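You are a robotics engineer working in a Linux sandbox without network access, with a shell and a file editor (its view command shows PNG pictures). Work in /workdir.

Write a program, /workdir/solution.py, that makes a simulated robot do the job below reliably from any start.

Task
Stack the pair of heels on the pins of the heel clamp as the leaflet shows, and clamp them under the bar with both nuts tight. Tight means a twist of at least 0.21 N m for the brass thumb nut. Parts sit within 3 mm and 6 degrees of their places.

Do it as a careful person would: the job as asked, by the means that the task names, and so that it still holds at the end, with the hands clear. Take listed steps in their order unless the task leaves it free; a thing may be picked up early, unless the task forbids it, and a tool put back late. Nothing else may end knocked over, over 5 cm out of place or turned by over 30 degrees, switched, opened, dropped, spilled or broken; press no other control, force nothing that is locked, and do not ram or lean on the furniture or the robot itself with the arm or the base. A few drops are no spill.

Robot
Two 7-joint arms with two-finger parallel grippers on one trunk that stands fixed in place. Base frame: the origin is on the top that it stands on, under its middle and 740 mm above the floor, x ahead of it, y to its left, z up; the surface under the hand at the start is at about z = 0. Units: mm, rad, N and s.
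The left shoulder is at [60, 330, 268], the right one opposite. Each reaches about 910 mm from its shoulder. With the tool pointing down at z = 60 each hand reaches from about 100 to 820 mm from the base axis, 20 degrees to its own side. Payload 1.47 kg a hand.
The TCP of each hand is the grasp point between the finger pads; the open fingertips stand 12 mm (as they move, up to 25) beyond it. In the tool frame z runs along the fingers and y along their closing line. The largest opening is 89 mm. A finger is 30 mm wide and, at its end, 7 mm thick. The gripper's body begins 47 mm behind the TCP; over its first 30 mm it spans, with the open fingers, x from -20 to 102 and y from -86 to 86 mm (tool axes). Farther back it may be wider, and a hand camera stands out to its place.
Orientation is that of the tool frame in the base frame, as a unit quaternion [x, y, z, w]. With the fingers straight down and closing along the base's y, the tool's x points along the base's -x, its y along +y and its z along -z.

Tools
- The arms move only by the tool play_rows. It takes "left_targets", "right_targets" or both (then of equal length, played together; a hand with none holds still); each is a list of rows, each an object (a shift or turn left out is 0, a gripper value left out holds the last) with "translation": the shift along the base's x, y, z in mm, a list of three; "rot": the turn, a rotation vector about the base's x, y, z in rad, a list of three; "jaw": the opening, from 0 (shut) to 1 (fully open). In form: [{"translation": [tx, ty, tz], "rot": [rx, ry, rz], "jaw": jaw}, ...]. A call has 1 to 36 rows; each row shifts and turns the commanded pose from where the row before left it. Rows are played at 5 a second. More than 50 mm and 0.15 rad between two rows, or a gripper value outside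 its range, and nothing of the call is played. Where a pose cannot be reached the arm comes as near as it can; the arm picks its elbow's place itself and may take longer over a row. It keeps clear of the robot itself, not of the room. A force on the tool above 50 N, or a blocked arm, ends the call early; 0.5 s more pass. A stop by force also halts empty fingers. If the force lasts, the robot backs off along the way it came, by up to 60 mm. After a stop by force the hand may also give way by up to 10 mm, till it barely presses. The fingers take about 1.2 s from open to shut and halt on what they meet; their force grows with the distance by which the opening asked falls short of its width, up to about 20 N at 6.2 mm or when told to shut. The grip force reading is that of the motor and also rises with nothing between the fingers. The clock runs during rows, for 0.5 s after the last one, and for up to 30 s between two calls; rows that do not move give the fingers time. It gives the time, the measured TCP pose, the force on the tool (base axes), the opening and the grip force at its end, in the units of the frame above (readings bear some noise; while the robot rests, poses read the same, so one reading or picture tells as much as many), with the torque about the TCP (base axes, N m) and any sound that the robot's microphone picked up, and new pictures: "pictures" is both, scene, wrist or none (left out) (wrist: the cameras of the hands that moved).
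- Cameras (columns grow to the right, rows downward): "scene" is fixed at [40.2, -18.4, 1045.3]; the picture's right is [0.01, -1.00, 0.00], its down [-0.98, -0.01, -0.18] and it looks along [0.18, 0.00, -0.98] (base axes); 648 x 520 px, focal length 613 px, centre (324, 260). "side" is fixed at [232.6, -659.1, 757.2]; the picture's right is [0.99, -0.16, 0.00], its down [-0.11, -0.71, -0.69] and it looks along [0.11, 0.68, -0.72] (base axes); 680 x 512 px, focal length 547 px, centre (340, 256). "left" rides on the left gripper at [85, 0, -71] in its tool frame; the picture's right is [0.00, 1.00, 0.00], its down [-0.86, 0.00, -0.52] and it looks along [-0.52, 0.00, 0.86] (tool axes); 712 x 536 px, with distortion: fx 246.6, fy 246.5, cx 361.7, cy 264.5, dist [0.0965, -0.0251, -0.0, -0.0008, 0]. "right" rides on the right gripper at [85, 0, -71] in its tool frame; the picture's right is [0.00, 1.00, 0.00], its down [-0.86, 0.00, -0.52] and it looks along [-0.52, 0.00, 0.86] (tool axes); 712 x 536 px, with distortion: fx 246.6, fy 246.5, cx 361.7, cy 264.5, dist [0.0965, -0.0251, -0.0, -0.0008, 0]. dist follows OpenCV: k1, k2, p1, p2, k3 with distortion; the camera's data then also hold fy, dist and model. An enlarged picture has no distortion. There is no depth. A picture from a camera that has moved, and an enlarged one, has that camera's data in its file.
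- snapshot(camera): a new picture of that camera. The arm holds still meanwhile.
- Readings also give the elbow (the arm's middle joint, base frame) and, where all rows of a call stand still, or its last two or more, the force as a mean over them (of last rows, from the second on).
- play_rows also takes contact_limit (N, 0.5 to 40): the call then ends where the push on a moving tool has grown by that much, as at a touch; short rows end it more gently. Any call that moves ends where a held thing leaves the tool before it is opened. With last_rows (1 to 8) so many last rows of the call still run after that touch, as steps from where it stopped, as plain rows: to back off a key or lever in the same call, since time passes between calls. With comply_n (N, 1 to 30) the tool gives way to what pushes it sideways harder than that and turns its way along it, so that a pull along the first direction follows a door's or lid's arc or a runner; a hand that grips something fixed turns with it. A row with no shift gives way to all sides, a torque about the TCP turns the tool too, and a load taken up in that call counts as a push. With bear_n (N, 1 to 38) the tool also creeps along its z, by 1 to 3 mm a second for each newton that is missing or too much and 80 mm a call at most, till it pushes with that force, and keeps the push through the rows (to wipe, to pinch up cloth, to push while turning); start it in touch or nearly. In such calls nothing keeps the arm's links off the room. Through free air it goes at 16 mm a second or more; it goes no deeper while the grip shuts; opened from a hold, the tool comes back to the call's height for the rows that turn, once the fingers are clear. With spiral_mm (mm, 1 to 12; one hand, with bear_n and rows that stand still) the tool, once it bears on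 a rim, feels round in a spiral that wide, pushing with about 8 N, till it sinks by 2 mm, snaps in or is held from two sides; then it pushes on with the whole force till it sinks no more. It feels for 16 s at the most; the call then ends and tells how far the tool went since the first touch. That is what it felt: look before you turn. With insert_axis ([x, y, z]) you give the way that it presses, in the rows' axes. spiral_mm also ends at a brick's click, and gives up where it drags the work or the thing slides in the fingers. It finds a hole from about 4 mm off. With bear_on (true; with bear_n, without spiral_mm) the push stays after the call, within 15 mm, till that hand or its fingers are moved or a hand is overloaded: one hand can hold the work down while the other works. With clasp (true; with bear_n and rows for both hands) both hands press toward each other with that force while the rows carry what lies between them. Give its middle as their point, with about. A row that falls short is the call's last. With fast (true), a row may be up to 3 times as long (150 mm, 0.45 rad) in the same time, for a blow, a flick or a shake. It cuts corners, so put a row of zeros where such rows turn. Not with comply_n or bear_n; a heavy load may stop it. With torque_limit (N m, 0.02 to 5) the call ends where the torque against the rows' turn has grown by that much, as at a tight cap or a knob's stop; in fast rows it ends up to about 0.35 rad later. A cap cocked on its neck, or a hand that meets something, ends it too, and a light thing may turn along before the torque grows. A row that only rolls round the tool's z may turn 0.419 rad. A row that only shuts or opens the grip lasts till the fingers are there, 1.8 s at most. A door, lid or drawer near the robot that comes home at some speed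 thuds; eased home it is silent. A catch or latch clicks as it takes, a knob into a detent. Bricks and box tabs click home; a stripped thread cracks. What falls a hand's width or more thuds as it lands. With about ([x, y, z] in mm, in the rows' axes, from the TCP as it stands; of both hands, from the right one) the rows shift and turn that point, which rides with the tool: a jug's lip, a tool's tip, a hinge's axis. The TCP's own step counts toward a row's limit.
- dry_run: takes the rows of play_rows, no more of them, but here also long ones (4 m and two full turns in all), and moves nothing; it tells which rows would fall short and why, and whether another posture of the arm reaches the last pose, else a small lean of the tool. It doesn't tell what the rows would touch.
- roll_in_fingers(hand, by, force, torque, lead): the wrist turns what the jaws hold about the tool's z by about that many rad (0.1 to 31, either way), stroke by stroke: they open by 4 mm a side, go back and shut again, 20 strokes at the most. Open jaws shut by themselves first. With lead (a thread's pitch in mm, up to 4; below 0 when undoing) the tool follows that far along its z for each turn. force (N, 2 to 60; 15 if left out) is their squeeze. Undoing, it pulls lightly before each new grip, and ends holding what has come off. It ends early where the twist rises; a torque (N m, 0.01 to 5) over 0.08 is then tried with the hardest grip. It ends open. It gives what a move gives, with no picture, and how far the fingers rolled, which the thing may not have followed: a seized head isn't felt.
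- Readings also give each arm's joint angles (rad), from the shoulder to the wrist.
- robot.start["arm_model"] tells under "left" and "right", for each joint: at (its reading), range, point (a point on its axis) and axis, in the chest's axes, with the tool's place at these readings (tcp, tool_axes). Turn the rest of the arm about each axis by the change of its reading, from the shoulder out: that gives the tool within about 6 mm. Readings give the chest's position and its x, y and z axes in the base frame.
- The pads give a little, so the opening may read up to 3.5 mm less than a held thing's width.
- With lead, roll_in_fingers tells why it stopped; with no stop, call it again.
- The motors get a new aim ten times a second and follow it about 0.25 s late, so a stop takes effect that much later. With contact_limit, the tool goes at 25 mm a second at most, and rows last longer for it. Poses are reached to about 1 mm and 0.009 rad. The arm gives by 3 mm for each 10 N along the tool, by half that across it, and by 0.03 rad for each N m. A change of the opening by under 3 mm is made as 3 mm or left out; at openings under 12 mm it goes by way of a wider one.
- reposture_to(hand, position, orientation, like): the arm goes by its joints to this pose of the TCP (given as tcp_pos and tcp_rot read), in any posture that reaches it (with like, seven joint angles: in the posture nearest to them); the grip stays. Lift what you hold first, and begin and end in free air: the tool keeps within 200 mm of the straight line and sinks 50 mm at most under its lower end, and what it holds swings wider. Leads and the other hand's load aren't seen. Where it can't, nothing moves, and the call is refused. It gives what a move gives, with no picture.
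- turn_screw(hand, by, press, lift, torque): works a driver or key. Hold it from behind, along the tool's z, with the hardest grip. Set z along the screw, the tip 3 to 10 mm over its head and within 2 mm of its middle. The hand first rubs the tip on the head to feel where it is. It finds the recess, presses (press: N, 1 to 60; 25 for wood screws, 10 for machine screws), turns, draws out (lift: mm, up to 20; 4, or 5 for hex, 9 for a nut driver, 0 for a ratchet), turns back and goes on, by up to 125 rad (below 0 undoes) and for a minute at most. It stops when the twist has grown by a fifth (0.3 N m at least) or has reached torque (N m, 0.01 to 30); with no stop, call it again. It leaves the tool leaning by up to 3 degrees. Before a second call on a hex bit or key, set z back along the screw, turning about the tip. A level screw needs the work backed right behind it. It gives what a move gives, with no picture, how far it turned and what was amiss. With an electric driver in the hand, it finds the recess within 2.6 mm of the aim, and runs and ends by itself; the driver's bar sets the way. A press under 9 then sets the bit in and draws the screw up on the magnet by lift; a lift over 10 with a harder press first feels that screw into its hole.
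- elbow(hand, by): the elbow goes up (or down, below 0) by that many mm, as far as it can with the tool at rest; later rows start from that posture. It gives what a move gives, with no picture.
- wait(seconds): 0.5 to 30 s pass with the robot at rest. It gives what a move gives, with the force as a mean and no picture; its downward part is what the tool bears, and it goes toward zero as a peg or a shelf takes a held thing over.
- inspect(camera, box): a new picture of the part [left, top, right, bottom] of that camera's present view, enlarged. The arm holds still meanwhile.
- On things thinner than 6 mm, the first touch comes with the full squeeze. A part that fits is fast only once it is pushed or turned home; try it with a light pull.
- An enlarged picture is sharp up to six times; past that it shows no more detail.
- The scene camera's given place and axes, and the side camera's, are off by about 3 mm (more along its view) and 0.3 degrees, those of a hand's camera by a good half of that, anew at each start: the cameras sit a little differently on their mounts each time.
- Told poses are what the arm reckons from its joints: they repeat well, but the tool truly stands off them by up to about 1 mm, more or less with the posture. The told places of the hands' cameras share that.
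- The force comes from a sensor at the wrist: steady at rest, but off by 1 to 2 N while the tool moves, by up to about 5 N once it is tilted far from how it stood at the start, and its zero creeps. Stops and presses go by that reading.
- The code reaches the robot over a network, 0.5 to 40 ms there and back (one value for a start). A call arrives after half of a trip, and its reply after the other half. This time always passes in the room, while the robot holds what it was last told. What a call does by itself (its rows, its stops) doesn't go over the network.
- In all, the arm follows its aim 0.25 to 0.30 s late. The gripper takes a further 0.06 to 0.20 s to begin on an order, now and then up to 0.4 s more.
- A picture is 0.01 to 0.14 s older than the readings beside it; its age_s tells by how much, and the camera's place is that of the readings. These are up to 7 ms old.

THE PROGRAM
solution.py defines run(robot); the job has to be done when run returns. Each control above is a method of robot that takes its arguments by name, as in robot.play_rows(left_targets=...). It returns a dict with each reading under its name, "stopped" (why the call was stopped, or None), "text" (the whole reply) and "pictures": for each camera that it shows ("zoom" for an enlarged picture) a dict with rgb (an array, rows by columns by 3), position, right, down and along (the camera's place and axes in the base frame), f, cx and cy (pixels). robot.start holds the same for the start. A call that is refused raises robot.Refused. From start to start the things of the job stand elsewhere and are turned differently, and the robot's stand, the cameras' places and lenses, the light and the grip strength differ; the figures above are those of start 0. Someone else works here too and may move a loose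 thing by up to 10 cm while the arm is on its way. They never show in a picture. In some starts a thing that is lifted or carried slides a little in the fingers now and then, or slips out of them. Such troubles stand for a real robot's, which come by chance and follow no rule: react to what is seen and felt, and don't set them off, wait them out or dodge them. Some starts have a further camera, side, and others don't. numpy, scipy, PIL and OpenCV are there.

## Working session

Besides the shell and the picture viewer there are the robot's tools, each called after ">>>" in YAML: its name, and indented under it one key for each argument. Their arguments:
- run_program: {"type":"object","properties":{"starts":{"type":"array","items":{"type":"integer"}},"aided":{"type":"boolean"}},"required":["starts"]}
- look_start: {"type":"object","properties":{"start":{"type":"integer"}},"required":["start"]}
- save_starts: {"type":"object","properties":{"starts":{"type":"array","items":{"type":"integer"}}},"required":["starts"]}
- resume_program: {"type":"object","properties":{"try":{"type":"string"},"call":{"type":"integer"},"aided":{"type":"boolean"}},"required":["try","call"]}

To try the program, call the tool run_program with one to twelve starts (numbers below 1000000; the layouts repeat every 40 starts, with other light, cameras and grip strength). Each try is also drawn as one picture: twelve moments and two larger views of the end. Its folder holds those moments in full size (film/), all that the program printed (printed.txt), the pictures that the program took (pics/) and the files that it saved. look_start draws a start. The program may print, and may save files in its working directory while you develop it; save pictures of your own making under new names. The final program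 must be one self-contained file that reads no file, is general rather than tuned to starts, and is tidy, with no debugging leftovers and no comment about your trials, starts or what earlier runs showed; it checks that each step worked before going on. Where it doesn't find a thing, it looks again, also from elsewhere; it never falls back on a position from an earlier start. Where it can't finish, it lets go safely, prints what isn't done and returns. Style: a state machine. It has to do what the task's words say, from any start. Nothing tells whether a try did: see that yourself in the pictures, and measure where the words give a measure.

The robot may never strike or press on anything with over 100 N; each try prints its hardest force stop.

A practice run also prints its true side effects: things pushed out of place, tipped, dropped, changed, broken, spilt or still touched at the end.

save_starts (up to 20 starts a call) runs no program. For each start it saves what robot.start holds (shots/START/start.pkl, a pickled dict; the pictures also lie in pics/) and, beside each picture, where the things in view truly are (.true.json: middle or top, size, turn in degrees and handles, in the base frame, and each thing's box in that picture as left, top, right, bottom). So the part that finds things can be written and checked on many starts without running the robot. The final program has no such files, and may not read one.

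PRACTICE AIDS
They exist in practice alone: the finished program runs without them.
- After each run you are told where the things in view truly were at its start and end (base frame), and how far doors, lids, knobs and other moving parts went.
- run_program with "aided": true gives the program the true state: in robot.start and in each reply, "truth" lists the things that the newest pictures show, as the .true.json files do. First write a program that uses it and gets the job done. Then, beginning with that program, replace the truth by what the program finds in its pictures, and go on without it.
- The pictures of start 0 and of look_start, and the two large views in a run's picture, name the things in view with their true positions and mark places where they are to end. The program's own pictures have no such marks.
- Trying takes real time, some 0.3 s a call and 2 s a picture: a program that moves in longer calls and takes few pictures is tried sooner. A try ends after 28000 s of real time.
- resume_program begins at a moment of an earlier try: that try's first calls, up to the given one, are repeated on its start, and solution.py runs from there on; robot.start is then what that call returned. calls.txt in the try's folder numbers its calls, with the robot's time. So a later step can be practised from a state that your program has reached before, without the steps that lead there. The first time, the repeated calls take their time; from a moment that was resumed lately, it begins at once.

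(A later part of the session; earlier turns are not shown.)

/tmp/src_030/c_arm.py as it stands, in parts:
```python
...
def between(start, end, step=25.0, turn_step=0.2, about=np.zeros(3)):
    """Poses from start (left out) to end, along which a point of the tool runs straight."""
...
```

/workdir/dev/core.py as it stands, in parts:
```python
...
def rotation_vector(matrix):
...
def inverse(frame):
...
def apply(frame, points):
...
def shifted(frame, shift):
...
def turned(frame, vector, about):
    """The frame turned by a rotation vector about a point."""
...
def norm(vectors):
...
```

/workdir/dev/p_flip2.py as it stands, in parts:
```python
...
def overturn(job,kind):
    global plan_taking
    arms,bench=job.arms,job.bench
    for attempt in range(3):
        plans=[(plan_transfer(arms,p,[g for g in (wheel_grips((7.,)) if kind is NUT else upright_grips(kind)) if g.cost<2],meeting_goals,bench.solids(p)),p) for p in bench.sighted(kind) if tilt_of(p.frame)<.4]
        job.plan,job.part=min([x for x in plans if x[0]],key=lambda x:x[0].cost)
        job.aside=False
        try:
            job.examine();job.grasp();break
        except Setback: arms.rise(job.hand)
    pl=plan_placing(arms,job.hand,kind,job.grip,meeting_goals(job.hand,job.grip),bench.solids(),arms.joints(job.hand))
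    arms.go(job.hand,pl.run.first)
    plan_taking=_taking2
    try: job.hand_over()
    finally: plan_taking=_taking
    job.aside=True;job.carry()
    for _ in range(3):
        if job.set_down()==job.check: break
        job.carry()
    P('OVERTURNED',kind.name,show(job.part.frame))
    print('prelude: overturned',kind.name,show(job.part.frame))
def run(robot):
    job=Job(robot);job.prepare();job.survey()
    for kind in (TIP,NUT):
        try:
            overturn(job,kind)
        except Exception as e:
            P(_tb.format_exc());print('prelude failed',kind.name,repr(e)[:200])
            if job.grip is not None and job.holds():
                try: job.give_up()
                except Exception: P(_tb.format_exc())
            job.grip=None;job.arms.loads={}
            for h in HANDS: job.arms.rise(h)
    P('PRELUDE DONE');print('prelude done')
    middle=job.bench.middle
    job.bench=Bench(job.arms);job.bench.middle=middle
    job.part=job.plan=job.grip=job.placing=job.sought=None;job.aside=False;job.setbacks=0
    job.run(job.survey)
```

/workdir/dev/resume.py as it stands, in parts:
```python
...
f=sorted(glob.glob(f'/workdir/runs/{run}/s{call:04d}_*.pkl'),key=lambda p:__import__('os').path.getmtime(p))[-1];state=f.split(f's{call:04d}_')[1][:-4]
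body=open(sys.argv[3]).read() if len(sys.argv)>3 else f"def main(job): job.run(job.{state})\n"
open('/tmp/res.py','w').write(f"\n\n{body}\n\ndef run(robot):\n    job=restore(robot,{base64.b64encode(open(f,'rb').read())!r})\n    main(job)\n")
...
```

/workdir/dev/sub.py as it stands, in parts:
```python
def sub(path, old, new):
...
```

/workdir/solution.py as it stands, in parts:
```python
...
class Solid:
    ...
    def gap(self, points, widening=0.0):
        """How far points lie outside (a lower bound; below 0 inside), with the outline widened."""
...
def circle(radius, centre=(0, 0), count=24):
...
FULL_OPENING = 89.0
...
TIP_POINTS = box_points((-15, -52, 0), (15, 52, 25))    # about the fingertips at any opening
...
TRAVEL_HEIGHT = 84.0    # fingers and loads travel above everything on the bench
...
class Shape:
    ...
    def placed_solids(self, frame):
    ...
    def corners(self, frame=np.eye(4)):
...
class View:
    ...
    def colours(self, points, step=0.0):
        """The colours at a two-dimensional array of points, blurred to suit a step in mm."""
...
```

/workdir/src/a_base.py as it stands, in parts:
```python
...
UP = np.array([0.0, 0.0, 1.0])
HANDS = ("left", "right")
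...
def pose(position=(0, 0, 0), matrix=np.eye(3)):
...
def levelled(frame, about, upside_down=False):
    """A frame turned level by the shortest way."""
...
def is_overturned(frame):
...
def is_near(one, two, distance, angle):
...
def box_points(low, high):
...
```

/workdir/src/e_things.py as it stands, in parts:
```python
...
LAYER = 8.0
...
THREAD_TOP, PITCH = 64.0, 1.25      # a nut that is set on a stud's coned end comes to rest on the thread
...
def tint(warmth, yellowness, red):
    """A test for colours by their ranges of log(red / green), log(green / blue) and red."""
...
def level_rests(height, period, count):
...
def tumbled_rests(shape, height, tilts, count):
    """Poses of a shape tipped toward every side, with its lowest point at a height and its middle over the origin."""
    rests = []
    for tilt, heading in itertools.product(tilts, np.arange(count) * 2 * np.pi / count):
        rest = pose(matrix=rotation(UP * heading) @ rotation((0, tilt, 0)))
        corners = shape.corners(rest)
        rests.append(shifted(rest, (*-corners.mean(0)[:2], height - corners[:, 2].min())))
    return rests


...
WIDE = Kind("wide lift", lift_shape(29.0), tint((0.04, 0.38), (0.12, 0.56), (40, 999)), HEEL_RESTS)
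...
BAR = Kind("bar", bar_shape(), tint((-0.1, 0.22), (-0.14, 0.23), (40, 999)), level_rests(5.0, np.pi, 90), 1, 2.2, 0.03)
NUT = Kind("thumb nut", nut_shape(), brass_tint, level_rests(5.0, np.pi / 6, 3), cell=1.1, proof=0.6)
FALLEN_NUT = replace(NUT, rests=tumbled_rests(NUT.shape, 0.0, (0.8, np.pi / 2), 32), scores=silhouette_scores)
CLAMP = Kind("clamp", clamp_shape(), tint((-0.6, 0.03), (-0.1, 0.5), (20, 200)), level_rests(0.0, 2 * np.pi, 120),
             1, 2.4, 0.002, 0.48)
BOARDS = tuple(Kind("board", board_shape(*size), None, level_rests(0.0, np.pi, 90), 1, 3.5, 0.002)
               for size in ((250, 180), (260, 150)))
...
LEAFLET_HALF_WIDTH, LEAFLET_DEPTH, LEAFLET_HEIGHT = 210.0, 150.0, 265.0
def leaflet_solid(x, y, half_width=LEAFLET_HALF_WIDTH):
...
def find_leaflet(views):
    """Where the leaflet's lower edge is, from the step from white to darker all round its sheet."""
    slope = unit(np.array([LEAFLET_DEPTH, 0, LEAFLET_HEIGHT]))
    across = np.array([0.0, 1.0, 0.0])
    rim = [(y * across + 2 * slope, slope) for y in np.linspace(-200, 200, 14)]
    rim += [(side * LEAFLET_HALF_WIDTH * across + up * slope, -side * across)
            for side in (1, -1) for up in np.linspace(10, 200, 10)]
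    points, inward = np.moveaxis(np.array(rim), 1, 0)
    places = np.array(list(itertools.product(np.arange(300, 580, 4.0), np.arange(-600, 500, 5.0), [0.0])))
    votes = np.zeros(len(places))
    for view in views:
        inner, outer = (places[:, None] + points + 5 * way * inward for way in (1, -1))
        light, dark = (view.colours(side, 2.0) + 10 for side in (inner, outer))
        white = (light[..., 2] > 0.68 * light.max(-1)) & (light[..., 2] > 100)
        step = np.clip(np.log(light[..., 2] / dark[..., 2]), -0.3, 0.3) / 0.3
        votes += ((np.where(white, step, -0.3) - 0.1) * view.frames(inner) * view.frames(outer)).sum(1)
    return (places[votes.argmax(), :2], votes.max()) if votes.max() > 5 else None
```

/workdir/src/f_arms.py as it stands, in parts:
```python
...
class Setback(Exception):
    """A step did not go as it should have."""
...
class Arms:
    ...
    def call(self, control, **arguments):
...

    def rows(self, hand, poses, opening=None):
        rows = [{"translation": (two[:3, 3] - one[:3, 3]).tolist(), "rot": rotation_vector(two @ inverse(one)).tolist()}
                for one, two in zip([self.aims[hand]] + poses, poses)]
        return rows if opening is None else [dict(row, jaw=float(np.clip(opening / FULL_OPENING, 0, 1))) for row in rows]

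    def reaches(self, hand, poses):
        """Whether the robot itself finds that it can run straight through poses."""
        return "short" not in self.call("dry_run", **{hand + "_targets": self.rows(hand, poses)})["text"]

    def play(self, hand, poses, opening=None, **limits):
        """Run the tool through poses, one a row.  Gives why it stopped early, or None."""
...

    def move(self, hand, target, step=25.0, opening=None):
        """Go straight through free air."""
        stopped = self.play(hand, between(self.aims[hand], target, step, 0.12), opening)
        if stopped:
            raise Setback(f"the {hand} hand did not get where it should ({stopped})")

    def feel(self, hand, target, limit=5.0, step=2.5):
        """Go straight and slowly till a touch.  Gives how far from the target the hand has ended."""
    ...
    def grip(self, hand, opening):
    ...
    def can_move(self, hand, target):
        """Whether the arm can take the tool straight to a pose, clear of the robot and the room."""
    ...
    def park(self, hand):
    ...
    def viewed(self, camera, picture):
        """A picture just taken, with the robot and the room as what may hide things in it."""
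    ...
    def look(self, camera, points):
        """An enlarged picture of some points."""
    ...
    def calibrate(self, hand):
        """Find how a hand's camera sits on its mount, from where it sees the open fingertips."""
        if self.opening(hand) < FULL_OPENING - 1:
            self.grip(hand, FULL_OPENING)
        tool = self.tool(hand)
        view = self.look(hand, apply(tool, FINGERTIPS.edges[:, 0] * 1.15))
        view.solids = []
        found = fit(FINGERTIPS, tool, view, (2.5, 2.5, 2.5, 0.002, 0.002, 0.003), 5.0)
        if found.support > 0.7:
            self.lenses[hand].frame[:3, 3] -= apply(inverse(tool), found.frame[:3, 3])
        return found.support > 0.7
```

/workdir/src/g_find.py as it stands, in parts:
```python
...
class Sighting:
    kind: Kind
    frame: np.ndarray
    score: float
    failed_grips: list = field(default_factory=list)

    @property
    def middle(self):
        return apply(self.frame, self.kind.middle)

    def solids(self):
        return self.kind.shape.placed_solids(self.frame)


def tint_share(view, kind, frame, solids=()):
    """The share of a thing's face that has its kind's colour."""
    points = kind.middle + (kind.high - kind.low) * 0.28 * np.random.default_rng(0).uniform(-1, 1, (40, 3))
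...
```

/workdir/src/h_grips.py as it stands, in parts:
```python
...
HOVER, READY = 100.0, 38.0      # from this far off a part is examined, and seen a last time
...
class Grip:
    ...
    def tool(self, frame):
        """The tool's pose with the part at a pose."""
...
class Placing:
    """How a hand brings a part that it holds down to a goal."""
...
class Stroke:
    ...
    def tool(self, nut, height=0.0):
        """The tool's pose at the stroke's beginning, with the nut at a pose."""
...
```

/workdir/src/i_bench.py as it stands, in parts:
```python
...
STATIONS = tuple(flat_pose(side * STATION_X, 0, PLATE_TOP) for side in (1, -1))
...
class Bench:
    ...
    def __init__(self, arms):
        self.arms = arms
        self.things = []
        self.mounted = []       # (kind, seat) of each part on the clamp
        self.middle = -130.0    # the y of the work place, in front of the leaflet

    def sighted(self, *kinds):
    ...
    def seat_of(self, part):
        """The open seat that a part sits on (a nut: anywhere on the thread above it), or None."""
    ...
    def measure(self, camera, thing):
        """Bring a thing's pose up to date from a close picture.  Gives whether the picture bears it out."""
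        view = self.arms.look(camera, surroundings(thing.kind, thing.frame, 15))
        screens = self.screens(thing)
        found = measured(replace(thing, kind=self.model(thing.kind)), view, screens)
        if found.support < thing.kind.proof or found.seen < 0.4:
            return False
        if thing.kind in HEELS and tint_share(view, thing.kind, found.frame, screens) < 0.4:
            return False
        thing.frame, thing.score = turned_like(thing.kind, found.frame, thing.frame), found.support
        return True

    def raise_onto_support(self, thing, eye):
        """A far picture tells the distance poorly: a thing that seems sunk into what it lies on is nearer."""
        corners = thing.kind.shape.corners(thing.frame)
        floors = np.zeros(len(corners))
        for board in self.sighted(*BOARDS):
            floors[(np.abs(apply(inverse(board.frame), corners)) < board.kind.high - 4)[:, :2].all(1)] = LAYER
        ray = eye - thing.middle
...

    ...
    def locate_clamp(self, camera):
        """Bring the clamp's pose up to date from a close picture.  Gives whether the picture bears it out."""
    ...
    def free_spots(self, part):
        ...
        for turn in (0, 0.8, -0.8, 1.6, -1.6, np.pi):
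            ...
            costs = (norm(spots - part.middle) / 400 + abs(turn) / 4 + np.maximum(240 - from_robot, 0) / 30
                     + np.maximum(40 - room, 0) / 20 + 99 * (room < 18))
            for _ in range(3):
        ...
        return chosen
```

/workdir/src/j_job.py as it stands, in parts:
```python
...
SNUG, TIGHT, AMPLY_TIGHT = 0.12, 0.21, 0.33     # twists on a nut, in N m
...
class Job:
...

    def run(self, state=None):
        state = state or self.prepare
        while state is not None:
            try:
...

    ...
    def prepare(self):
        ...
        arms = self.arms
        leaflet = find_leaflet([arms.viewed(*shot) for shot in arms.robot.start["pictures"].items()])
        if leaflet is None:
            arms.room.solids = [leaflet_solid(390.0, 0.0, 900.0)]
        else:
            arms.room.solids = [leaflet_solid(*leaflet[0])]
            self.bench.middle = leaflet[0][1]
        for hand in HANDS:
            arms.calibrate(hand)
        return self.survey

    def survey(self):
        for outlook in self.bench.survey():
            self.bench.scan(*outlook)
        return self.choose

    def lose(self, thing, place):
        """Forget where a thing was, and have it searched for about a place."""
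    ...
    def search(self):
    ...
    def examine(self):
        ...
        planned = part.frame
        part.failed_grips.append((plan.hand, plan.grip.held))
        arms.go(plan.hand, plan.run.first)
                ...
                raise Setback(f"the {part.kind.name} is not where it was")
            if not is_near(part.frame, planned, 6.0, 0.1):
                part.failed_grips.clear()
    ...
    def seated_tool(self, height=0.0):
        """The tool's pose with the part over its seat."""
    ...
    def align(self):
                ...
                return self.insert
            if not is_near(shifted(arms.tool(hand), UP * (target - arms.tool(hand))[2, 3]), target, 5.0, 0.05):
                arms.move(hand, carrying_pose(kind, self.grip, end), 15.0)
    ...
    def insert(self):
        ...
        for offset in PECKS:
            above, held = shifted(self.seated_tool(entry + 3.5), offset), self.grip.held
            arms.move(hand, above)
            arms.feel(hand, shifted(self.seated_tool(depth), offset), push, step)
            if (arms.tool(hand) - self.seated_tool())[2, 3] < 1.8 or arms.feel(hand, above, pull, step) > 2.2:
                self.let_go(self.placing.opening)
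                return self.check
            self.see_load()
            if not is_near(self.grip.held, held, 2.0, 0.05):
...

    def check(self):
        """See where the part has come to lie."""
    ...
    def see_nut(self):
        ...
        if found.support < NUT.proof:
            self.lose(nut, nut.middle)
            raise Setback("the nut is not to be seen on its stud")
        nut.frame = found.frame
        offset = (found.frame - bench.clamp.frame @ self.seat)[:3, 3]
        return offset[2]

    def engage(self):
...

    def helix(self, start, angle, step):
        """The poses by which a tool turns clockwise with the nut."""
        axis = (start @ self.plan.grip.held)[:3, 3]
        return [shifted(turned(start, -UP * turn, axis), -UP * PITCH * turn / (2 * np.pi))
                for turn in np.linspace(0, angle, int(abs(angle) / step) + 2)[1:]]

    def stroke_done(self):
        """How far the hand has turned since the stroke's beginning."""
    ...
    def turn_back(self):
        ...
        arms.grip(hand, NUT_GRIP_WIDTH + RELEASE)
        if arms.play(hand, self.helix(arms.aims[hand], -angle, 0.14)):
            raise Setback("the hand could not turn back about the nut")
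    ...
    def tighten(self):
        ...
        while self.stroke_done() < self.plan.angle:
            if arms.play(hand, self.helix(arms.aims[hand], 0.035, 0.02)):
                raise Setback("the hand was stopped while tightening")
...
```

```bash
cd /workdir && rm -rf /tmp/src_032 && cp -r src /tmp/src_032 && cat src/a_base.py src/b_solid.py && sed -n 1,149p src/c_arm.py && sed -n 66,94p src/e_things.py
```

```text
"""Stack a pair of heels on the pins of a heel clamp and clamp them under the bar.

Every thing is found in pictures by fitting a model of its edges.  Every posture is
chosen by inverse kinematics against a capsule model of the robot and the room.  The job
itself is a state machine (class Job) in which each state checks its own outcome.

Poses are 4 x 4 matrices in the base frame; units are mm, rad, N and s.
"""
import itertools
from contextlib import suppress
from dataclasses import dataclass, field, replace

import cv2
import numpy as np
from scipy.spatial.transform import Rotation

UP = np.array([0.0, 0.0, 1.0])
HANDS = ("left", "right")
OTHER = {"left": "right", "right": "left"}


# --------------------------------------------------------------------------- geometry

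def rotation(vector):
    return Rotation.from_rotvec(vector).as_matrix()


def rotation_vector(matrix):
    return Rotation.from_matrix(matrix[:3, :3]).as_rotvec()


def pose(position=(0, 0, 0), matrix=np.eye(3)):
    result = np.eye(4)
    result[:3, :3] = matrix
    result[:3, 3] = position
    return result


def flat_pose(x, y, z, yaw=0.0):
    return pose((x, y, z), rotation(UP * yaw))


def inverse(frame):
    return pose(-frame[:3, :3].T @ frame[:3, 3], frame[:3, :3].T)


def apply(frame, points):
    return np.asarray(points, float) @ frame[:3, :3].T + frame[:3, 3]


def shifted(frame, shift):
    return pose(frame[:3, 3] + shift, frame[:3, :3])


def turned(frame, vector, about):
    """The frame turned by a rotation vector about a point."""
    matrix = rotation(vector)
    return pose(about + matrix @ (frame[:3, 3] - about), matrix @ frame[:3, :3])


def yaw_of(frame):
    return np.arctan2(frame[1, 0] - frame[0, 1], frame[0, 0] + frame[1, 1])


def tilt_of(frame):
    return np.arccos(np.clip(frame[2, 2], -1, 1))


def levelled(frame, about, upside_down=False):
    """A frame turned level by the shortest way."""
    normal = frame[:3, 2] * (-1 if upside_down else 1)
    return turned(frame, unit(np.cross(normal, UP)) * np.arccos(np.clip(normal[2], -1, 1)), about)


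def overturned(frame, height):
    """A frame turned over about a line along its y, at a height over its origin."""
    return frame @ pose(UP * 2 * height, np.diag([-1.0, 1.0, -1.0]))


def is_overturned(frame):
    return tilt_of(frame) > np.pi - 0.6


def wrap(angle, period=2 * np.pi):
    return (angle + period / 2) % period - period / 2


def norm(vectors):
    return np.linalg.norm(vectors, axis=-1)


def unit(vectors):
    return vectors / (norm(vectors)[..., None] + 1e-12)


def apart(one, two):
    """Distance and angle between two poses."""
    return norm(one[:3, 3] - two[:3, 3]), norm(rotation_vector(inverse(one) @ two))


def is_near(one, two, distance, angle):
    return all(np.less(apart(one, two), (distance, angle)))


def box_points(low, high):
    return np.array(list(itertools.product(*zip(low, high))), float)


class Solid:
    """A convex prism: an anticlockwise outline between two heights, set in a frame."""

    def __init__(self, outline, bottom, top, frame=np.eye(4)):
        outline = np.asarray(outline, float)
        self.outline, self.bottom, self.top, self.frame = outline, bottom, top, frame
        along = unit(np.roll(outline, -1, 0) - outline)
        sides = np.column_stack([along[:, 1], -along[:, 0], np.zeros(len(outline))])
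        offsets = np.r_[(sides[:, :2] * outline).sum(1), top, -bottom]
        self.normals = np.vstack([sides, UP, -UP]) @ frame[:3, :3].T
        self.offsets = offsets + self.normals @ frame[:3, 3]
        self.corners = apply(frame, [(x, y, z) for z in (bottom, top) for x, y in outline])

    def placed(self, frame):
        return Solid(self.outline, self.bottom, self.top, frame @ self.frame)

    def gap(self, points, widening=0.0):
        """How far points lie outside (a lower bound; below 0 inside), with the outline widened."""
        heights = points @ self.normals.T - self.offsets
        return np.maximum(heights[..., :-2].max(-1) - widening, heights[..., -2:].max(-1))

    def crossed(self, starts, ends, margin=0.0):
        """Which of the segments pass through the solid, grown by a margin."""
        room = self.offsets + margin - starts @ self.normals.T
        rate = (ends - starts) @ self.normals.T
        where = room / np.where(np.abs(rate) < 1e-9, 1e-9, rate)
        enter = np.where(rate <= -1e-9, where, 0.0).max(-1)
        leave = np.where(rate > -1e-9, where, 1.0).min(-1)
        return enter < leave


def circle(radius, centre=(0, 0), count=24):
    angles = np.arange(count) * 2 * np.pi / count
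    return np.column_stack([np.cos(angles), np.sin(angles)]) * radius + centre


def rectangle(x_low, x_high, y_low, y_high):
    return np.array([(x_low, y_low), (x_high, y_low), (x_high, y_high), (x_low, y_high)], float)


def segment_distance(a, b, c, d):
    """Distance between the segments a-b and c-d."""
    u, v, w = b - a, d - c, a - c
    uu, vv, uv, uw, vw = (np.einsum("...k,...k", x, y)
                          for x, y in ((u, u), (v, v), (u, v), (u, w), (v, w)))
    s = np.clip((uv * vw - vv * uw) / (uu * vv - uv * uv + 1e-6), 0, 1)
    t = np.clip((uv * s + vw) / (vv + 1e-6), 0, 1)
    s = np.clip((uv * t - uw) / (uu + 1e-6), 0, 1)
    return norm(w + s[..., None] * u - t[..., None] * v)


# --------------------------------------------------------------------------- the gripper

FULL_OPENING = 89.0


def tip_depth(opening):
    """How far the fingertips stand beyond the TCP; the fingers swing on 55 mm links."""
    return np.sqrt(55.0 ** 2 - (opening / 2 - 9.0) ** 2) - 30.0


def finger_solids(opening):
    """Both fingers with their links and the gripper's body, in the tool frame."""
    half, tip = opening / 2, tip_depth(opening)
    solids = [Solid(rectangle(-28, 28, -55, 55), -120, -46)]
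    for side in (1, -1):
        for half_x, inner, outer, bottom, top in ((15, 0, 7, tip - 42, tip), (10, 0, 15, tip - 50, tip - 10),
                                                  (14, 2, 24, -50, tip - 34), (10, 14, 46, -60, tip - 46)):
            low, high = sorted((side * (half + inner), side * (half + outer)))
            solids.append(Solid(rectangle(-half_x, half_x, low, high), bottom, top))
    return solids


def finger_points(opening):
    """Points on the skin of the fingers, in the tool frame."""
    half, tip = opening / 2, tip_depth(opening)
    rings = ((13, 0, 0), (13, 7, 0), (15, 0, 2), (15, 7, 2), (15, 7, 8), (15, 0, 10), (10, 15, 10), (15, 7, 22),
             (10, 15, 24), (13, 24, 36), (10, 44, 62))
    return np.array([(x, side * (half + out), tip - up) for side in (1, -1) for half_x, out, up in rings
                     for x in np.linspace(-half_x, half_x, 5)])


# --------------------------------------------------------------------------- the arms

# The left arm is the mirror image of the right one, so one chain serves both.
MIRROR = {"left": np.array([1.0, -1.0, 1.0]), "right": np.ones(3)}
SHOULDER = np.array([60.0, -330.0, 268.0])
LINKS = np.array([(0, 0, 0), (0, 0, 0), (0, 0, 0), (52.5, 0, 293), (-77.5, 0, 342.5), (0, 0, 0), (-76, 0, 97)])
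FLANGE_TO_TCP = 150.0
FLANGE_TO_TOOL = np.diag([-1.0, -1.0, 1.0])
JOINT_LOW = np.array([-3.054, -2.024, -3.054, -0.052, -3.054, -1.658, -3.054]) + 0.06
JOINT_HIGH = np.array([3.054, 2.059, 3.054, 3.159, 3.054, 3.106, 3.054]) - 0.06

# Capsules, with the margins that the robot itself keeps: link (7 is the tool), one end, the other end, radius.
ARM_CAPSULES = (
    (0, (10, -1, -268), (17, -1, -200), 61), (0, (13, -6, -188), (4, 0, -63), 56),
    (0, (-80, -20, -235), (-80, 20, -235), 22), (1, (5, -11, -4), (-8, 55, 8), 54),
    (2, (0, 78, 0), (0, 78, 110), 48), (2, (0, 0, 110), (0, 78, 110), 49), (2, (0, 0, 110), (0, 0, 215), 46),
    (3, (0, 0, 215), (52, 0, 293), 47), (3, (52, -10, 293), (52, 28, 293), 48),
    (4, (0, -66, 0), (-77, -66, 85), 46), (4, (-77, -66, 85), (-77, 0, 85), 46), (4, (-77, 0, 85), (-77, 0, 180), 45),
    (5, (0, 0, -165), (0, -62, -85), 38), (5, (0, -62, -85), (0, -62, 0), 38),
    (6, (0, -20, 0), (0, 25, 0), 40), (6, (0, 0, 0), (-76, 0, 0), 40), (6, (-76, 0, -25), (-76, 0, 97), 42),
    (7, (0, -20, -140), (0, -20, -80), 37), (7, (0, 20, -140), (0, 20, -80), 37),
    (7, (-27, 0, -103), (-27, 0, -88), 37), (7, (93, -6, -80), (93, 6, -80), 20),
    (7, (35, 0, -120), (85, 0, -85), 8), (7, (0, -74, -63), (0, 74, -63), 18), (7, (0, -42, 7), (0, 42, 7), 21),
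)
TRUNK_CAPSULES = (((0, 0, 0), (0, 0, 42), 52), ((-120, 13, 97), (64, 13, 97), 17), ((-120, -13, 97), (64, -13, 97), 17),
                  ((0, 0, 105), (-220, 0, 950), 27), ((-230, -60, 1000), (-230, 60, 1000), 110))
CAPSULE_LINK, CAPSULE_A, CAPSULE_B, CAPSULE_R = (np.array(column) for column in zip(*ARM_CAPSULES))
TRUNK_A, TRUNK_B, TRUNK_R = (np.array(column, float) for column in zip(*TRUNK_CAPSULES))
SELF_PAIRS = np.nonzero(CAPSULE_LINK[None] - CAPSULE_LINK[:, None] >= np.where(CAPSULE_LINK < 4, 4, 3))
TIP_POINTS = box_points((-15, -52, 0), (15, 52, 25))    # about the fingertips at any opening
LEAST_GAP = 8.0
TRAVEL_HEIGHT = 84.0    # fingers and loads travel above everything on the bench


def joint_turn(angles, joint):
    """Rotation matrices of a joint: the even ones turn about z, the odd ones about y."""
    i, j = (2, 0) if joint % 2 else (0, 1)
    matrices = np.tile(np.eye(3), np.shape(angles) + (1, 1))
    matrices[..., i, i] = matrices[..., j, j] = np.cos(angles)
    matrices[..., j, i] = np.sin(angles)
    matrices[..., i, j] = -np.sin(angles)
    return matrices


def link_frames(joints):
    """Origins and axes of the right arm's base, its links 1 to 6 and its tool."""
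    joints = np.asarray(joints, float)
    origins = [np.broadcast_to(SHOULDER, joints.shape[:-1] + (3,))]
    axes = [np.broadcast_to(np.eye(3), joints.shape[:-1] + (3, 3))]
    for joint, link in enumerate(LINKS):
        origins.append(origins[-1] + axes[-1] @ link)
        axes.append(axes[-1] @ joint_turn(joints[..., joint], joint))
    origins[7] = origins[7] + FLANGE_TO_TCP * axes[7][..., 2]
    axes[7] = axes[7] @ FLANGE_TO_TOOL
    return np.stack(origins, -2), np.stack(axes, -3)


def mirrored(hand, frame):
    signs = np.r_[MIRROR[hand], 1.0]
    return frame * np.outer(signs, signs)


def tool_pose(hand, joints):
    origins, axes = link_frames(joints)
    return mirrored(hand, pose(origins[7], axes[7]))


def arm_capsules(hand, joints):
    origins, axes = link_frames(joints)
    origins, axes = origins[..., CAPSULE_LINK, :], axes[..., CAPSULE_LINK, :, :]
    return [(origins + (axes @ ends[..., None])[..., 0]) * MIRROR[hand] for ends in (CAPSULE_A, CAPSULE_B)]


def postures(hand, tool):
    """The elbow-up postures that reach a tool pose, sampled over the last joint's angle."""
    tool = mirrored(hand, tool)
    q7, bend, flip = (grid.ravel() for grid in np.meshgrid(np.arange(-2.99, 2.99, 0.006), (1, -1), (1, -1)))
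    wrist_axes = tool[:3, :3] @ FLANGE_TO_TOOL @ joint_turn(-q7, 6)
    reach = tool[:3, 3] - FLANGE_TO_TCP * tool[:3, 2] - wrist_axes @ LINKS[6] - SHOULDER
    line, upper, fore = unit(reach), norm(LINKS[3]), norm(LINKS[4])
    with np.errstate(invalid="ignore", divide="ignore"):
        q4 = (np.arccos((norm(reach) ** 2 - upper ** 2 - fore ** 2) / (2 * upper * fore))
              + np.arctan2(LINKS[3, 0], LINKS[3, 2]) - np.arctan2(LINKS[4, 0], LINKS[4, 2]))
        in_plane = LINKS[3] + joint_turn(q4, 3) @ LINKS[4]
        slope = np.arctan2(in_plane[:, 0], in_plane[:, 2])
        # The arm's plane swivels about the line to the wrist till the forearm is square to joint 6.
        share = (line * wrist_axes[:, :, 1]).sum(1)
        across = wrist_axes[:, :, 1] - share[:, None] * line
        cosine = -share / norm(across) / np.tan(q4 - slope)
        sine = bend * np.sqrt(1 - cosine ** 2)
        square = cosine[:, None] * unit(across) + sine[:, None] * np.cross(line, unit(across))
        y3 = np.cross(line, square)
        z3 = np.cos(slope)[:, None] * line - np.sin(slope)[:, None] * square
        upper_axes = np.stack([np.cross(y3, z3), y3, z3], -1)
        rest = np.swapaxes(upper_axes @ joint_turn(q4, 3), 1, 2) @ wrist_axes
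        joints = np.column_stack([
            np.arctan2(flip * z3[:, 1], flip * z3[:, 0]), flip * np.arccos(np.clip(z3[:, 2], -1, 1)),
            np.arctan2(flip * y3[:, 2], -flip * upper_axes[:, 2, 0]), q4,
            np.arctan2(-rest[:, 0, 1], rest[:, 1, 1]), np.arctan2(-rest[:, 2, 0], rest[:, 2, 2]), q7])
        elbow_up = ((upper_axes @ LINKS[3])[:, 2] > 70) & (np.abs(y3[:, 2]) < 0.62)
        return joints[elbow_up & in_range(joints)]


def in_range(joints):
    return ((joints > JOINT_LOW) & (joints < JOINT_HIGH)).all(-1)


def awkwardness(joints):
    """A cost that favours an upright arm plane and joints far from their ends."""
    swivel = link_frames(joints)[1][..., 3, 2, 1]
    room = np.minimum(joints - JOINT_LOW, JOINT_HIGH - joints)
    return (4 * swivel ** 2 + 0.25 * joints[..., 2] ** 2 + 0.1 * np.abs(joints[..., 4])
            + 6 * (np.maximum(0.35 - room, 0) ** 2).sum(-1) + 3 * np.maximum(0.8 - joints[..., 3], 0))


def follow(hand, joints, tool):
    """The postures that reach a nearby tool pose by the least change from the given ones."""
    tool = mirrored(hand, tool)
    joints = np.array(joints, float)
    for _ in range(4):
        origins, axes = link_frames(joints)
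        spins = np.stack([axes[:, joint + 1, :, 1 if joint % 2 else 2] for joint in range(7)], 1)
        jacobian = np.concatenate([np.cross(spins, origins[:, 7:] - origins[:, 1:]) / 300, spins], 2)
        turn = Rotation.from_matrix(tool[:3, :3] @ np.swapaxes(axes[:, 7], 1, 2)).as_rotvec()
        error = np.column_stack([(tool[:3, 3] - origins[:, 7]) / 300, turn])
        square = np.swapaxes(jacobian, 1, 2) @ jacobian + 1e-4 * np.eye(6)
        joints += (jacobian @ np.linalg.solve(square, error[..., None]))[..., 0]
    return joints, norm(error) < 0.003


def between(start, end, step=25.0, turn_step=0.2, about=np.zeros(3)):
    """Poses from start (left out) to end, along which a point of the tool runs straight."""
    shift = apply(end, about) - apply(start, about)
    turn = rotation_vector(end @ inverse(start))
    count = int(max(1, np.ceil(norm(shift) / step), np.ceil(norm(turn) / turn_step)))
    return [shifted(turned(start, turn * k / count, apply(start, about)), shift * k / count)
            for k in range(1, count + 1)]


@dataclass
class Room:
    """What the arms have to keep clear of."""
    low: np.ndarray = field(default_factory=lambda: np.array([-330.0, -900.0, 28.0]))
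    high: np.ndarray = field(default_factory=lambda: np.array([565.0, 540.0, 900.0]))
    solids: list = field(default_factory=list)
    refused: dict = field(default_factory=lambda: {hand: [] for hand in HANDS})     # postures, by hand

def fingertip_shape():
    """The outline that the open fingertips show to the hand's camera, in the tool frame."""
    shape, face = Shape(1.7), (1.0, 0.0, 0.0)
    for side in (1, -1):
        for start, end in (((15.5, 51.7, 8.7), (15.5, 51.7, -0.3)), ((14.75, 47.5, 11.23), (14.75, 50.8, 11.23)),
                           ((-10.5, 44.5, 11.03), (11.5, 44.5, 11.03)), ((-14.5, 44.5, 8), (-14.5, 44.5, -16))):
            shape.line(np.multiply(start, (1, side, 1)), np.multiply(end, (1, side, 1)), face, face, 1.0, 1.0)
    return shape


def tint(warmth, yellowness, red):
    """A test for colours by their ranges of log(red / green), log(green / blue) and red."""
    def test(colours):
        r, g, b = np.moveaxis(colours + 4.0, -1, 0)
        measures = zip((np.log(r / g), np.log(g / b), r), (warmth, yellowness, red))
        return np.all([(low < measure) & (measure < high) for measure, (low, high) in measures], 0)
    return test


def brass_tint(colours):
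    return tint((0.0, 0.6), (0.68, 9), (45, 999))(colours) | tint((-0.08, 0.2), (0.2, 9), (190, 999))(colours) | (colours[..., 0] > 241)


def level_rests(height, period, count):
    return [flat_pose(0, 0, height, yaw) for yaw in np.arange(count) * period / count]


def tumbled_rests(shape, height, tilts, count):
    """Poses of a shape tipped toward every side, with its lowest point at a height and its middle over the origin."""
```

```bash
cd /workdir/dev && cat sub.py && python3 - <<'EOF'
from sub import sub
S='/workdir/src/'
# geometry / arms tidy
sub(S+'c_arm.py','''def between(start, end, step=25.0, turn_step=0.2, about=np.zeros(3)):
    """Poses from start (left out) to end, along which a point of the tool runs straight."""
    shift = apply(end, about) - apply(start, about)
    turn = rotation_vector(end @ inverse(start))
    count = int(max(1, np.ceil(norm(shift) / step), np.ceil(norm(turn) / turn_step)))
    return [shifted(turned(start, turn * k / count, apply(start, about)), shift * k / count)
            for k in range(1, count + 1)]''','''def between(start, end, step=25.0, turn_step=0.2):
    """Poses on the straight way from start (left out) to end."""
    shift, turn = (end - start)[:3, 3], rotation_vector(end @ inverse(start))
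    count = int(max(1, np.ceil(norm(shift) / step), np.ceil(norm(turn) / turn_step)))
    return [shifted(turned(start, turn * k / count, start[:3, 3]), shift * k / count) for k in range(1, count + 1)]''')
EOF
cd /workdir; grep -n "between(" src/*.py | cut -c1-170; grep -n "\.move(" src/*.py | cut -c1-170; awk 'length>120 {print FILENAME":"FNR": "$0}' src/*.py
```

```text
def sub(path, old, new):
    s=open(path).read(); assert s.count(old)==1,(path,old,s.count(old)); open(path,'w').write(s.replace(old,new))
src/c_arm.py:133:def between(start, end, step=25.0, turn_step=0.2):
src/c_arm.py:228:        steps = poses[:1] + [step for one, two in zip(poses, poses[1:]) for step in between(one, two, 35, 0.25)]
src/f_arms.py:80:        stopped = self.play(hand, between(self.aims[hand], target, step, 0.12), opening)
src/f_arms.py:86:        self.play(hand, between(self.aims[hand], target, step, 0.03), contact_limit=limit)
src/f_arms.py:112:        for step in between(self.aims[hand], target):
src/f_arms.py:130:            self.move(hand, shifted(self.aims[hand], UP * lacking), 12.0)
src/f_arms.py:134:        self.move(hand, self.aims[hand] @ pose(-100 * UP), 12.0)
src/j_job.py:153:                arms.move(plan.hand, approach(plan.grip.tool(part.frame))[-1])
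src/j_job.py:168:        arms.move(hand, tool @ pose((4 - READY) * UP))
src/j_job.py:189:            arms.move(hand, target, 12.0)
src/j_job.py:287:                arms.move(hand, side)
src/j_job.py:289:                arms.move(hand, start)
src/j_job.py:314:                arms.move(hand, carrying_pose(kind, self.grip, end), 15.0)
src/j_job.py:315:            arms.move(hand, target, 15.0)
src/j_job.py:325:            arms.move(hand, above)
src/j_job.py:371:        arms.move(stroke.hand, stroke.tool(nut.frame, NUT_HEIGHT + 3))
src/j_job.py:393:        arms.move(hand, shifted(stroke.tool(nut.frame), self.relief))
src/e_things.py:86:     return tint((0.0, 0.6), (0.68, 9), (45, 999))(colours) | tint((-0.08, 0.2), (0.2, 9), (190, 999))(colours) | (colours[..., 0] > 241)
src/f_arms.py:61:         return rows if opening is None else [dict(row, jaw=float(np.clip(opening / FULL_OPENING, 0, 1))) for row in rows]
src/f_arms.py:71:             stopped = self.call("play_rows", **{hand + "_targets": self.rows(hand, batch, opening)}, **limits)["stopped"]
src/g_find.py:49:         found += [Sighting(kind, guess, score - 0.15) for score, guess in search(view, FALLEN_NUT, centre, radius, cell, height)]
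src/h_grips.py:45:     """The grips on some lines (middle, heading, width, cost, floor), straight and in stances (lean, slide, cost) to either side."""
src/h_grips.py:63:         offsets += steep * [(way * offset, cost) for offset, cost in ((55, 3.0), (80, 4.0), (105, 5.0)) for way in (1, -1)]
src/h_grips.py:120:     return [shifted(hover, UP * max(TRAVEL_HEIGHT + 4 - apply(hover, TIP_POINTS)[:, 2].min(), 0)), tool @ pose(-READY * UP)]
src/h_grips.py:174:                 best, budget = Placing(goal, grip.width + margin, run, cost + run.cost), min(cost + run.cost, cost + 1.2)
src/h_grips.py:194:         if cost + 0.9 > budget or any(by == hand and is_near(grip.held, held, 2.0, 0.08) for by, held in part.failed_grips):
src/i_bench.py:15:     return apply(frame, box_points(kind.low - margin * np.array([1, 1, 0.3]), kind.high + margin * np.array([1, 1, 0.3])))
src/i_bench.py:51:         tilts = [side * 0.1 * frame[:3, 1] for side in (1, -1)] if kind is BAR else np.c_[circle(0.22, count=6), np.zeros(6)]
src/i_bench.py:52:         guesses = [turned(levelled(frame, middle, is_overturned(frame)), tilt, middle) for tilt in (np.zeros(3), *tilts)]
src/i_bench.py:138:         return one.kind is WIDE and any(is_near(one.frame, clamp.frame @ station, 30.0, 0.15) and self.seat_of(one) is None
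src/i_bench.py:209:         for camera, y, x in itertools.product(sorted(set(self.arms.lenses) - set(HANDS)), (-300, 0, 300, -600), (350, 50)):
src/i_bench.py:218:         if found.support < CLAMP.proof or found.seen < (0.2 if is_near(found.frame, self.clamp.frame, 2.0, 0.01) else 0.4):
src/i_bench.py:225:         spots = np.array(list(itertools.product(np.arange(180, 400, 20.0), self.middle + np.arange(-320, 321, 20.0), [4.0])))
src/j_job.py:166:         """Bring open fingers gently about the part and shut them.  Gives whether they have it; if not, they are open."""
src/j_job.py:368:         if not arms.reaches(stroke.hand, [stroke.tool(nut.frame), *self.helix(stroke.tool(nut.frame), stroke.angle, 0.3)]):
src/j_job.py:400:         stopped = arms.play(hand, self.helix(arms.aims[hand], stroke.angle, 0.14 if height > 1.5 else 0.08), torque_limit=SNUG)
```

```bash
cd /workdir/dev && python3 - <<'EOF'
from sub import sub
S='/workdir/src/'
E,F,G,H,I,J=[S+n for n in 'e_things.py f_arms.py g_find.py h_grips.py i_bench.py j_job.py'.split()]
sub(E,'''    return tint((0.0, 0.6), (0.68, 9), (45, 999))(colours) | tint((-0.08, 0.2), (0.2, 9), (190, 999))(colours) | (colours[..., 0] > 241)
''','''    """Brass is a deep yellow, and pale or white where it mirrors the light."""
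    deep, pale = tint((0.0, 0.6), (0.68, 9), (45, 999)), tint((-0.08, 0.2), (0.2, 9), (190, 999))
    return deep(colours) | pale(colours) | (colours[..., 0] > 241)
''')
sub(E,'''def tumbled_rests(shape, height, tilts, count):
    """Poses of a shape tipped toward every side, with its lowest point at a height and its middle over the origin."""''','''def tumbled_rests(shape, tilts, count):
    """Poses in which a shape lies about the origin, tipped toward every side."""''')
sub(E,'height - corners[:, 2].min())))','-corners[:, 2].min())))')
sub(E,'tumbled_rests(NUT.shape, 0.0, (0.8','tumbled_rests(NUT.shape, (0.8')
sub(E,'''level_rests(0.0, np.pi, 90), 1, 3.5, 0.002)''','''level_rests(0.0, np.pi, 90), 1, 3.5, 0.002, 0.55)''')
sub(E,'''    return (places[votes.argmax(), :2], votes.max()) if votes.max() > 5 else None''','''    return places[votes.argmax(), :2] if votes.max() > 5 else None''')
sub(E,'''"""Where the leaflet's lower edge is, from the step from white to darker all round its sheet."""''','''"""Where the leaflet's lower edge is, from the step from white to darker all round its sheet; or None."""''')

sub(F,'''        return rows if opening is None else [dict(row, jaw=float(np.clip(opening / FULL_OPENING, 0, 1))) for row in rows]''','''        if opening is not None:
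            rows = [dict(row, jaw=float(np.clip(opening / FULL_OPENING, 0, 1))) for row in rows]
        return {hand + "_targets": rows}''')
sub(F,'''    def rows(self, hand, poses, opening=None):
        rows = [{"translation": (two[:3, 3] - one[:3, 3]).tolist(), "rot": rotation_vector(two @ inverse(one)).tolist()}''','''    def targets(self, hand, poses, opening=None):
        """The rows that take a tool through poses, as the argument of a call."""
        rows = [{"translation": (two - one)[:3, 3].tolist(), "rot": rotation_vector(two @ inverse(one)).tolist()}''')
sub(F,'''self.call("dry_run", **{hand + "_targets": self.rows(hand, poses)})''','''self.call("dry_run", **self.targets(hand, poses))''')
sub(F,'''self.call("play_rows", **{hand + "_targets": self.rows(hand, batch, opening)}, **limits)''','''self.call("play_rows", **self.targets(hand, batch, opening), **limits)''')
sub(F,'''    def move(self, hand, target, step=25.0, opening=None):''','''    def move(self, hand, target, step=25.0):''')
sub(F,'''between(self.aims[hand], target, step, 0.12), opening)''','''between(self.aims[hand], target, step, 0.12))''')
sub(F,'''        if found.support > 0.7:
            self.lenses[hand].frame[:3, 3] -= apply(inverse(tool), found.frame[:3, 3])
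        return found.support > 0.7
''','''        if found.support > 0.7:
            self.lenses[hand].frame[:3, 3] -= apply(inverse(tool), found.frame[:3, 3])
''')

sub(G,'''        found += [Sighting(kind, guess, score - 0.15) for score, guess in search(view, FALLEN_NUT, centre, radius, cell, height)]''','''        patches = search(view, FALLEN_NUT, centre, radius, cell, height)
        found += [Sighting(kind, guess, score - 0.15) for score, guess in patches]''')

sub(H,'''    """The grips on some lines (middle, heading, width, cost, floor), straight and in stances (lean, slide, cost) to either side."""''','''    """The grips on some lines, straight and in some stances to either side, the best first.

    A line is (middle, heading, width, cost, floor), a stance (lean, slide, cost)."""''')
sub(H,'''        offsets += steep * [(way * offset, cost) for offset, cost in ((55, 3.0), (80, 4.0), (105, 5.0)) for way in (1, -1)]''','''        offsets += steep * [(55, 3.0), (-55, 3.0), (80, 4.0), (-80, 4.0), (105, 5.0), (-105, 5.0)]''')
sub(H,'''    return [shifted(hover, UP * max(TRAVEL_HEIGHT + 4 - apply(hover, TIP_POINTS)[:, 2].min(), 0)), tool @ pose(-READY * UP)]''','''    lacking = TRAVEL_HEIGHT + 4 - apply(hover, TIP_POINTS)[:, 2].min()
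    return [shifted(hover, UP * max(lacking, 0)), tool @ pose(-READY * UP)]''')
sub(H,'''                best, budget = Placing(goal, grip.width + margin, run, cost + run.cost), min(cost + run.cost, cost + 1.2)''','''                best = Placing(goal, grip.width + margin, run, cost + run.cost)
                budget = min(best.cost, cost + 1.2)''')
sub(H,'''        if cost + 0.9 > budget or any(by == hand and is_near(grip.held, held, 2.0, 0.08) for by, held in part.failed_grips):''','''        if cost + 0.9 > budget or part.was_tried(hand, grip):''')
sub(G,'''    failed_grips: list = field(default_factory=list)
''','''    tried_grips: list = field(default_factory=list)     # pairs of a hand and a grip, since the thing last moved
''')
sub(G,'''        return self.kind.shape.placed_solids(self.frame)
''','''        return self.kind.shape.placed_solids(self.frame)

    def was_tried(self, hand, grip):
        return any(by == hand and is_near(grip.held, tried.held, 2.0, 0.08) for by, tried in self.tried_grips)
''')
s=open(J).read().replace('part.failed_grips.append((plan.hand, plan.grip.held))','part.tried_grips.append((plan.hand, plan.grip))').replace('failed_grips','tried_grips');open(J,'w').write(s)

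sub(I,'''    return apply(frame, box_points(kind.low - margin * np.array([1, 1, 0.3]), kind.high + margin * np.array([1, 1, 0.3])))''','''    """The corners of a box about a thing, for a picture to take in."""
    margins = margin * np.array([1, 1, 0.3])
    return apply(frame, box_points(kind.low - margins, kind.high + margins))''')
sub(I,'''        tilts = [side * 0.1 * frame[:3, 1] for side in (1, -1)] if kind is BAR else np.c_[circle(0.22, count=6), np.zeros(6)]
        guesses = [turned(levelled(frame, middle, is_overturned(frame)), tilt, middle) for tilt in (np.zeros(3), *tilts)]''','''        level = levelled(frame, middle, is_overturned(frame))
        tilts = np.outer((0.1, -0.1), frame[:3, 1]) if kind is BAR else np.c_[circle(0.22, count=6), np.zeros(6)]
        guesses = [level] + [turned(level, tilt, middle) for tilt in tilts]''')
sub(I,'''        return one.kind is WIDE and any(is_near(one.frame, clamp.frame @ station, 30.0, 0.15) and self.seat_of(one) is None
                                        for clamp in self.sighted(CLAMP) for station in STATIONS)''','''        marks = [clamp.frame @ station for clamp in self.sighted(CLAMP) for station in STATIONS]
        return (one.kind is WIDE and any(is_near(one.frame, mark, 30.0, 0.15) for mark in marks)
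                and self.seat_of(one) is None)''')
sub(I,'''        if found.support < thing.kind.proof or found.seen < 0.4:
            return False
''','''        if found.support * (found.seen if thing.kind in BOARDS else 1.0) < thing.kind.proof or found.seen < 0.4:
            return False
''')
sub(I,'''    def raise_onto_support(self, thing, eye):''','''    def forget_boards_about(self, part):
        """There is no board where a close picture shows a part on the bare bench."""
        foot = part.middle - UP * (part.kind.middle[2] - LAYER / 2)
        for board in self.sighted(*BOARDS):
            if board.solids()[0].gap(foot) < -2:
                self.things.remove(board)

    def raise_onto_support(self, thing, eye):''')
sub(I,'''        for camera, y, x in itertools.product(sorted(set(self.arms.lenses) - set(HANDS)), (-300, 0, 300, -600), (350, 50)):''','''        fixed_cameras = sorted(set(self.arms.lenses) - set(HANDS))
        for camera, y, x in itertools.product(fixed_cameras, (-300, 0, 300, -600), (350, 50)):''')
sub(I,'''        if found.support < CLAMP.proof or found.seen < (0.2 if is_near(found.frame, self.clamp.frame, 2.0, 0.01) else 0.4):''','''        unmoved = is_near(found.frame, self.clamp.frame, 2.0, 0.01)
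        if found.support < CLAMP.proof or found.seen < (0.2 if unmoved else 0.4):''')
sub(I,'''        spots = np.array(list(itertools.product(np.arange(180, 400, 20.0), self.middle + np.arange(-320, 321, 20.0), [4.0])))''','''        spots = np.array([(x, self.middle + y, LAYER / 2) for x in range(180, 400, 20) for y in range(-320, 321, 20)])''')
sub(I,'99 * (room < 18))','2 * (room < 18) + 99 * (room < 12))')
sub(I,'for _ in range(3):\n                best = costs.argmin()','for _ in range(5):\n                best = costs.argmin()')
sub(I,'''        self.middle = -130.0    # the y''','''        self.middle = 0.0       # the y''')

sub(J,'''    def run(self, state=None):
        state = state or self.prepare
''','''    def run(self):
        state = self.prepare
''')
sub(J,'''        leaflet = find_leaflet([arms.viewed(*shot) for shot in arms.robot.start["pictures"].items()])
        if leaflet is None:
            arms.room.solids = [leaflet_solid(390.0, 0.0, 900.0)]
        else:
            arms.room.solids = [leaflet_solid(*leaflet[0])]
            self.bench.middle = leaflet[0][1]
        for hand in HANDS:
            arms.calibrate(hand)
        return self.survey
''','''        leaflet = find_leaflet([arms.viewed(*shot) for shot in arms.robot.start["pictures"].items()])
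        for hand in HANDS:
            arms.calibrate(hand)
        if leaflet is None:     # keep off all the far side of the bench, and look again with the arms out of the way
            arms.room.solids = [leaflet_solid(390.0, 0.0, 900.0)]
            with suppress(Setback):
                for hand in HANDS:
                    arms.park(hand)
            far_side = box_points((300, -800, 0), (700, 700, LEAFLET_HEIGHT))
            leaflet = find_leaflet([arms.look(camera, far_side) for camera in arms.lenses])
        if leaflet is not None:
            arms.room.solids = [leaflet_solid(*leaflet)]
            self.bench.middle = leaflet[1]
        return self.survey
''')
sub(J,'''            if not is_near(part.frame, planned, 6.0, 0.1):''','''            self.bench.forget_boards_about(part)
            if not is_near(part.frame, planned, 6.0, 0.1):''')
sub(J,'''"""Bring open fingers gently about the part and shut them.  Gives whether they have it; if not, they are open."""''','''"""Bring open fingers gently about the part and shut them.  Gives whether they have it; else they open."""''')
sub(J,'''            above, held = shifted(self.seated_tool(entry + 3.5), offset), self.grip.held
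            arms.move(hand, above)
            arms.feel(hand, shifted(self.seated_tool(depth), offset), push, step)
            if (arms.tool(hand)''','''            above, held = shifted(self.seated_tool(entry + 3.5), offset), self.grip.held
            arms.move(hand, above)
            arms.feel(hand, shifted(self.seated_tool(depth), offset), push, step)
            if kind is NUT:
                self.start_thread()
            above = at_height_of(arms.aims[hand], above)
            if (arms.tool(hand)''')
sub(J,'''shifted(arms.tool(hand), UP * (target - arms.tool(hand))[2, 3])''','''at_height_of(arms.tool(hand), target)''')
sub(S+'a_base.py','''def turned(frame, vector, about):''','''def at_height_of(frame, other):
    return shifted(frame, UP * (other - frame)[2, 3])


def turned(frame, vector, about):''')
sub(J,'''    def check(self):''','''    def start_thread(self):
        """Give a nut that has been set on its stud a little turn, so that the thread takes."""
        poses = helix(self.arms.aims[self.hand], self.grip, 0.3, 0.08)
        if self.arms.can_move(self.hand, poses[-1]):
            self.arms.play(self.hand, poses, torque_limit=SNUG)

    def check(self):''')
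sub(J,'''    def helix(self, start, angle, step):
        """The poses by which a tool turns clockwise with the nut."""
        axis = (start @ self.plan.grip.held)[:3, 3]
        return [shifted(turned(start, -UP * turn, axis), -UP * PITCH * turn / (2 * np.pi))
                for turn in np.linspace(0, angle, int(abs(angle) / step) + 2)[1:]]

''','''    def turn(self, angle, step, **limits):
        """Turn the hand clockwise about the nut.  Gives why it stopped early, or None."""
        return self.arms.play(self.hand, helix(self.arms.aims[self.hand], self.plan.grip, angle, step), **limits)

''')
sub(H,'''@dataclass
class Stroke:''','''def helix(start, grip, angle, step):
    """The poses by which a tool turns clockwise with a nut that it has in a grip."""
    axis = (start @ grip.held)[:3, 3]
    return [shifted(turned(start, -UP * turn, axis), -UP * PITCH * turn / (2 * np.pi))
            for turn in np.linspace(0, angle, int(abs(angle) / step) + 2)[1:]]


@dataclass
class Stroke:''')
sub(J,'''        if not arms.reaches(stroke.hand, [stroke.tool(nut.frame), *self.helix(stroke.tool(nut.frame), stroke.angle, 0.3)]):''','''        start = stroke.tool(nut.frame)
        if not arms.reaches(stroke.hand, [start, *helix(start, stroke.grip, stroke.angle, 0.3)]):''')
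sub(J,'''arms.play(hand, self.helix(arms.aims[hand], stroke.angle, 0.14 if height > 1.5 else 0.08), torque_limit=SNUG)''','''self.turn(stroke.angle, 0.14 if height > 1.5 else 0.08, torque_limit=SNUG)''')
sub(J,'''arms.play(hand, self.helix(arms.aims[hand], -angle, 0.14))''','''self.turn(-angle, 0.14)''')
sub(J,'''arms.play(hand, self.helix(arms.aims[hand], 0.035, 0.02))''','''self.turn(0.035, 0.02)''')
sub(J,'''            self.lose(nut, nut.middle)
            raise Setback("the nut is not to be seen on its stud")
        nut.frame = found.frame
        offset = (found.frame - bench.clamp.frame @ self.seat)[:3, 3]
        return offset[2]''','''            self.lose(nut, nut.middle)
            if not bench.locate_clamp(self.hand):
                self.lose(bench.clamp, bench.clamp.middle)
            raise Setback("the nut is not to be seen on its stud")
        nut.frame = found.frame
        return (found.frame - bench.clamp.frame @ self.seat)[2, 3]''')
EOF
cd /workdir; sed -i 's/def main(job): job.run(job.{state})/def main(job): job.prepare=job.{state}; job.run()/' dev/resume.py; sed -i 's/job.run(job.survey)/job.prepare=job.survey;job.run()/' dev/p_flip2.py; ./build.sh; awk 'length>120 {print FILENAME":"FNR": "$0}' src/*.py; python3 -m pyflakes solution.py 2>&1 | head; python3 -c "import solution"; grep -n "failed_grips" dev/*.py | head -3
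```

```text
python3.13: No module named pyflakes
dev/t50.py:4:part=B.sighted(TIP)[-1];print(part.failed_grips)
```

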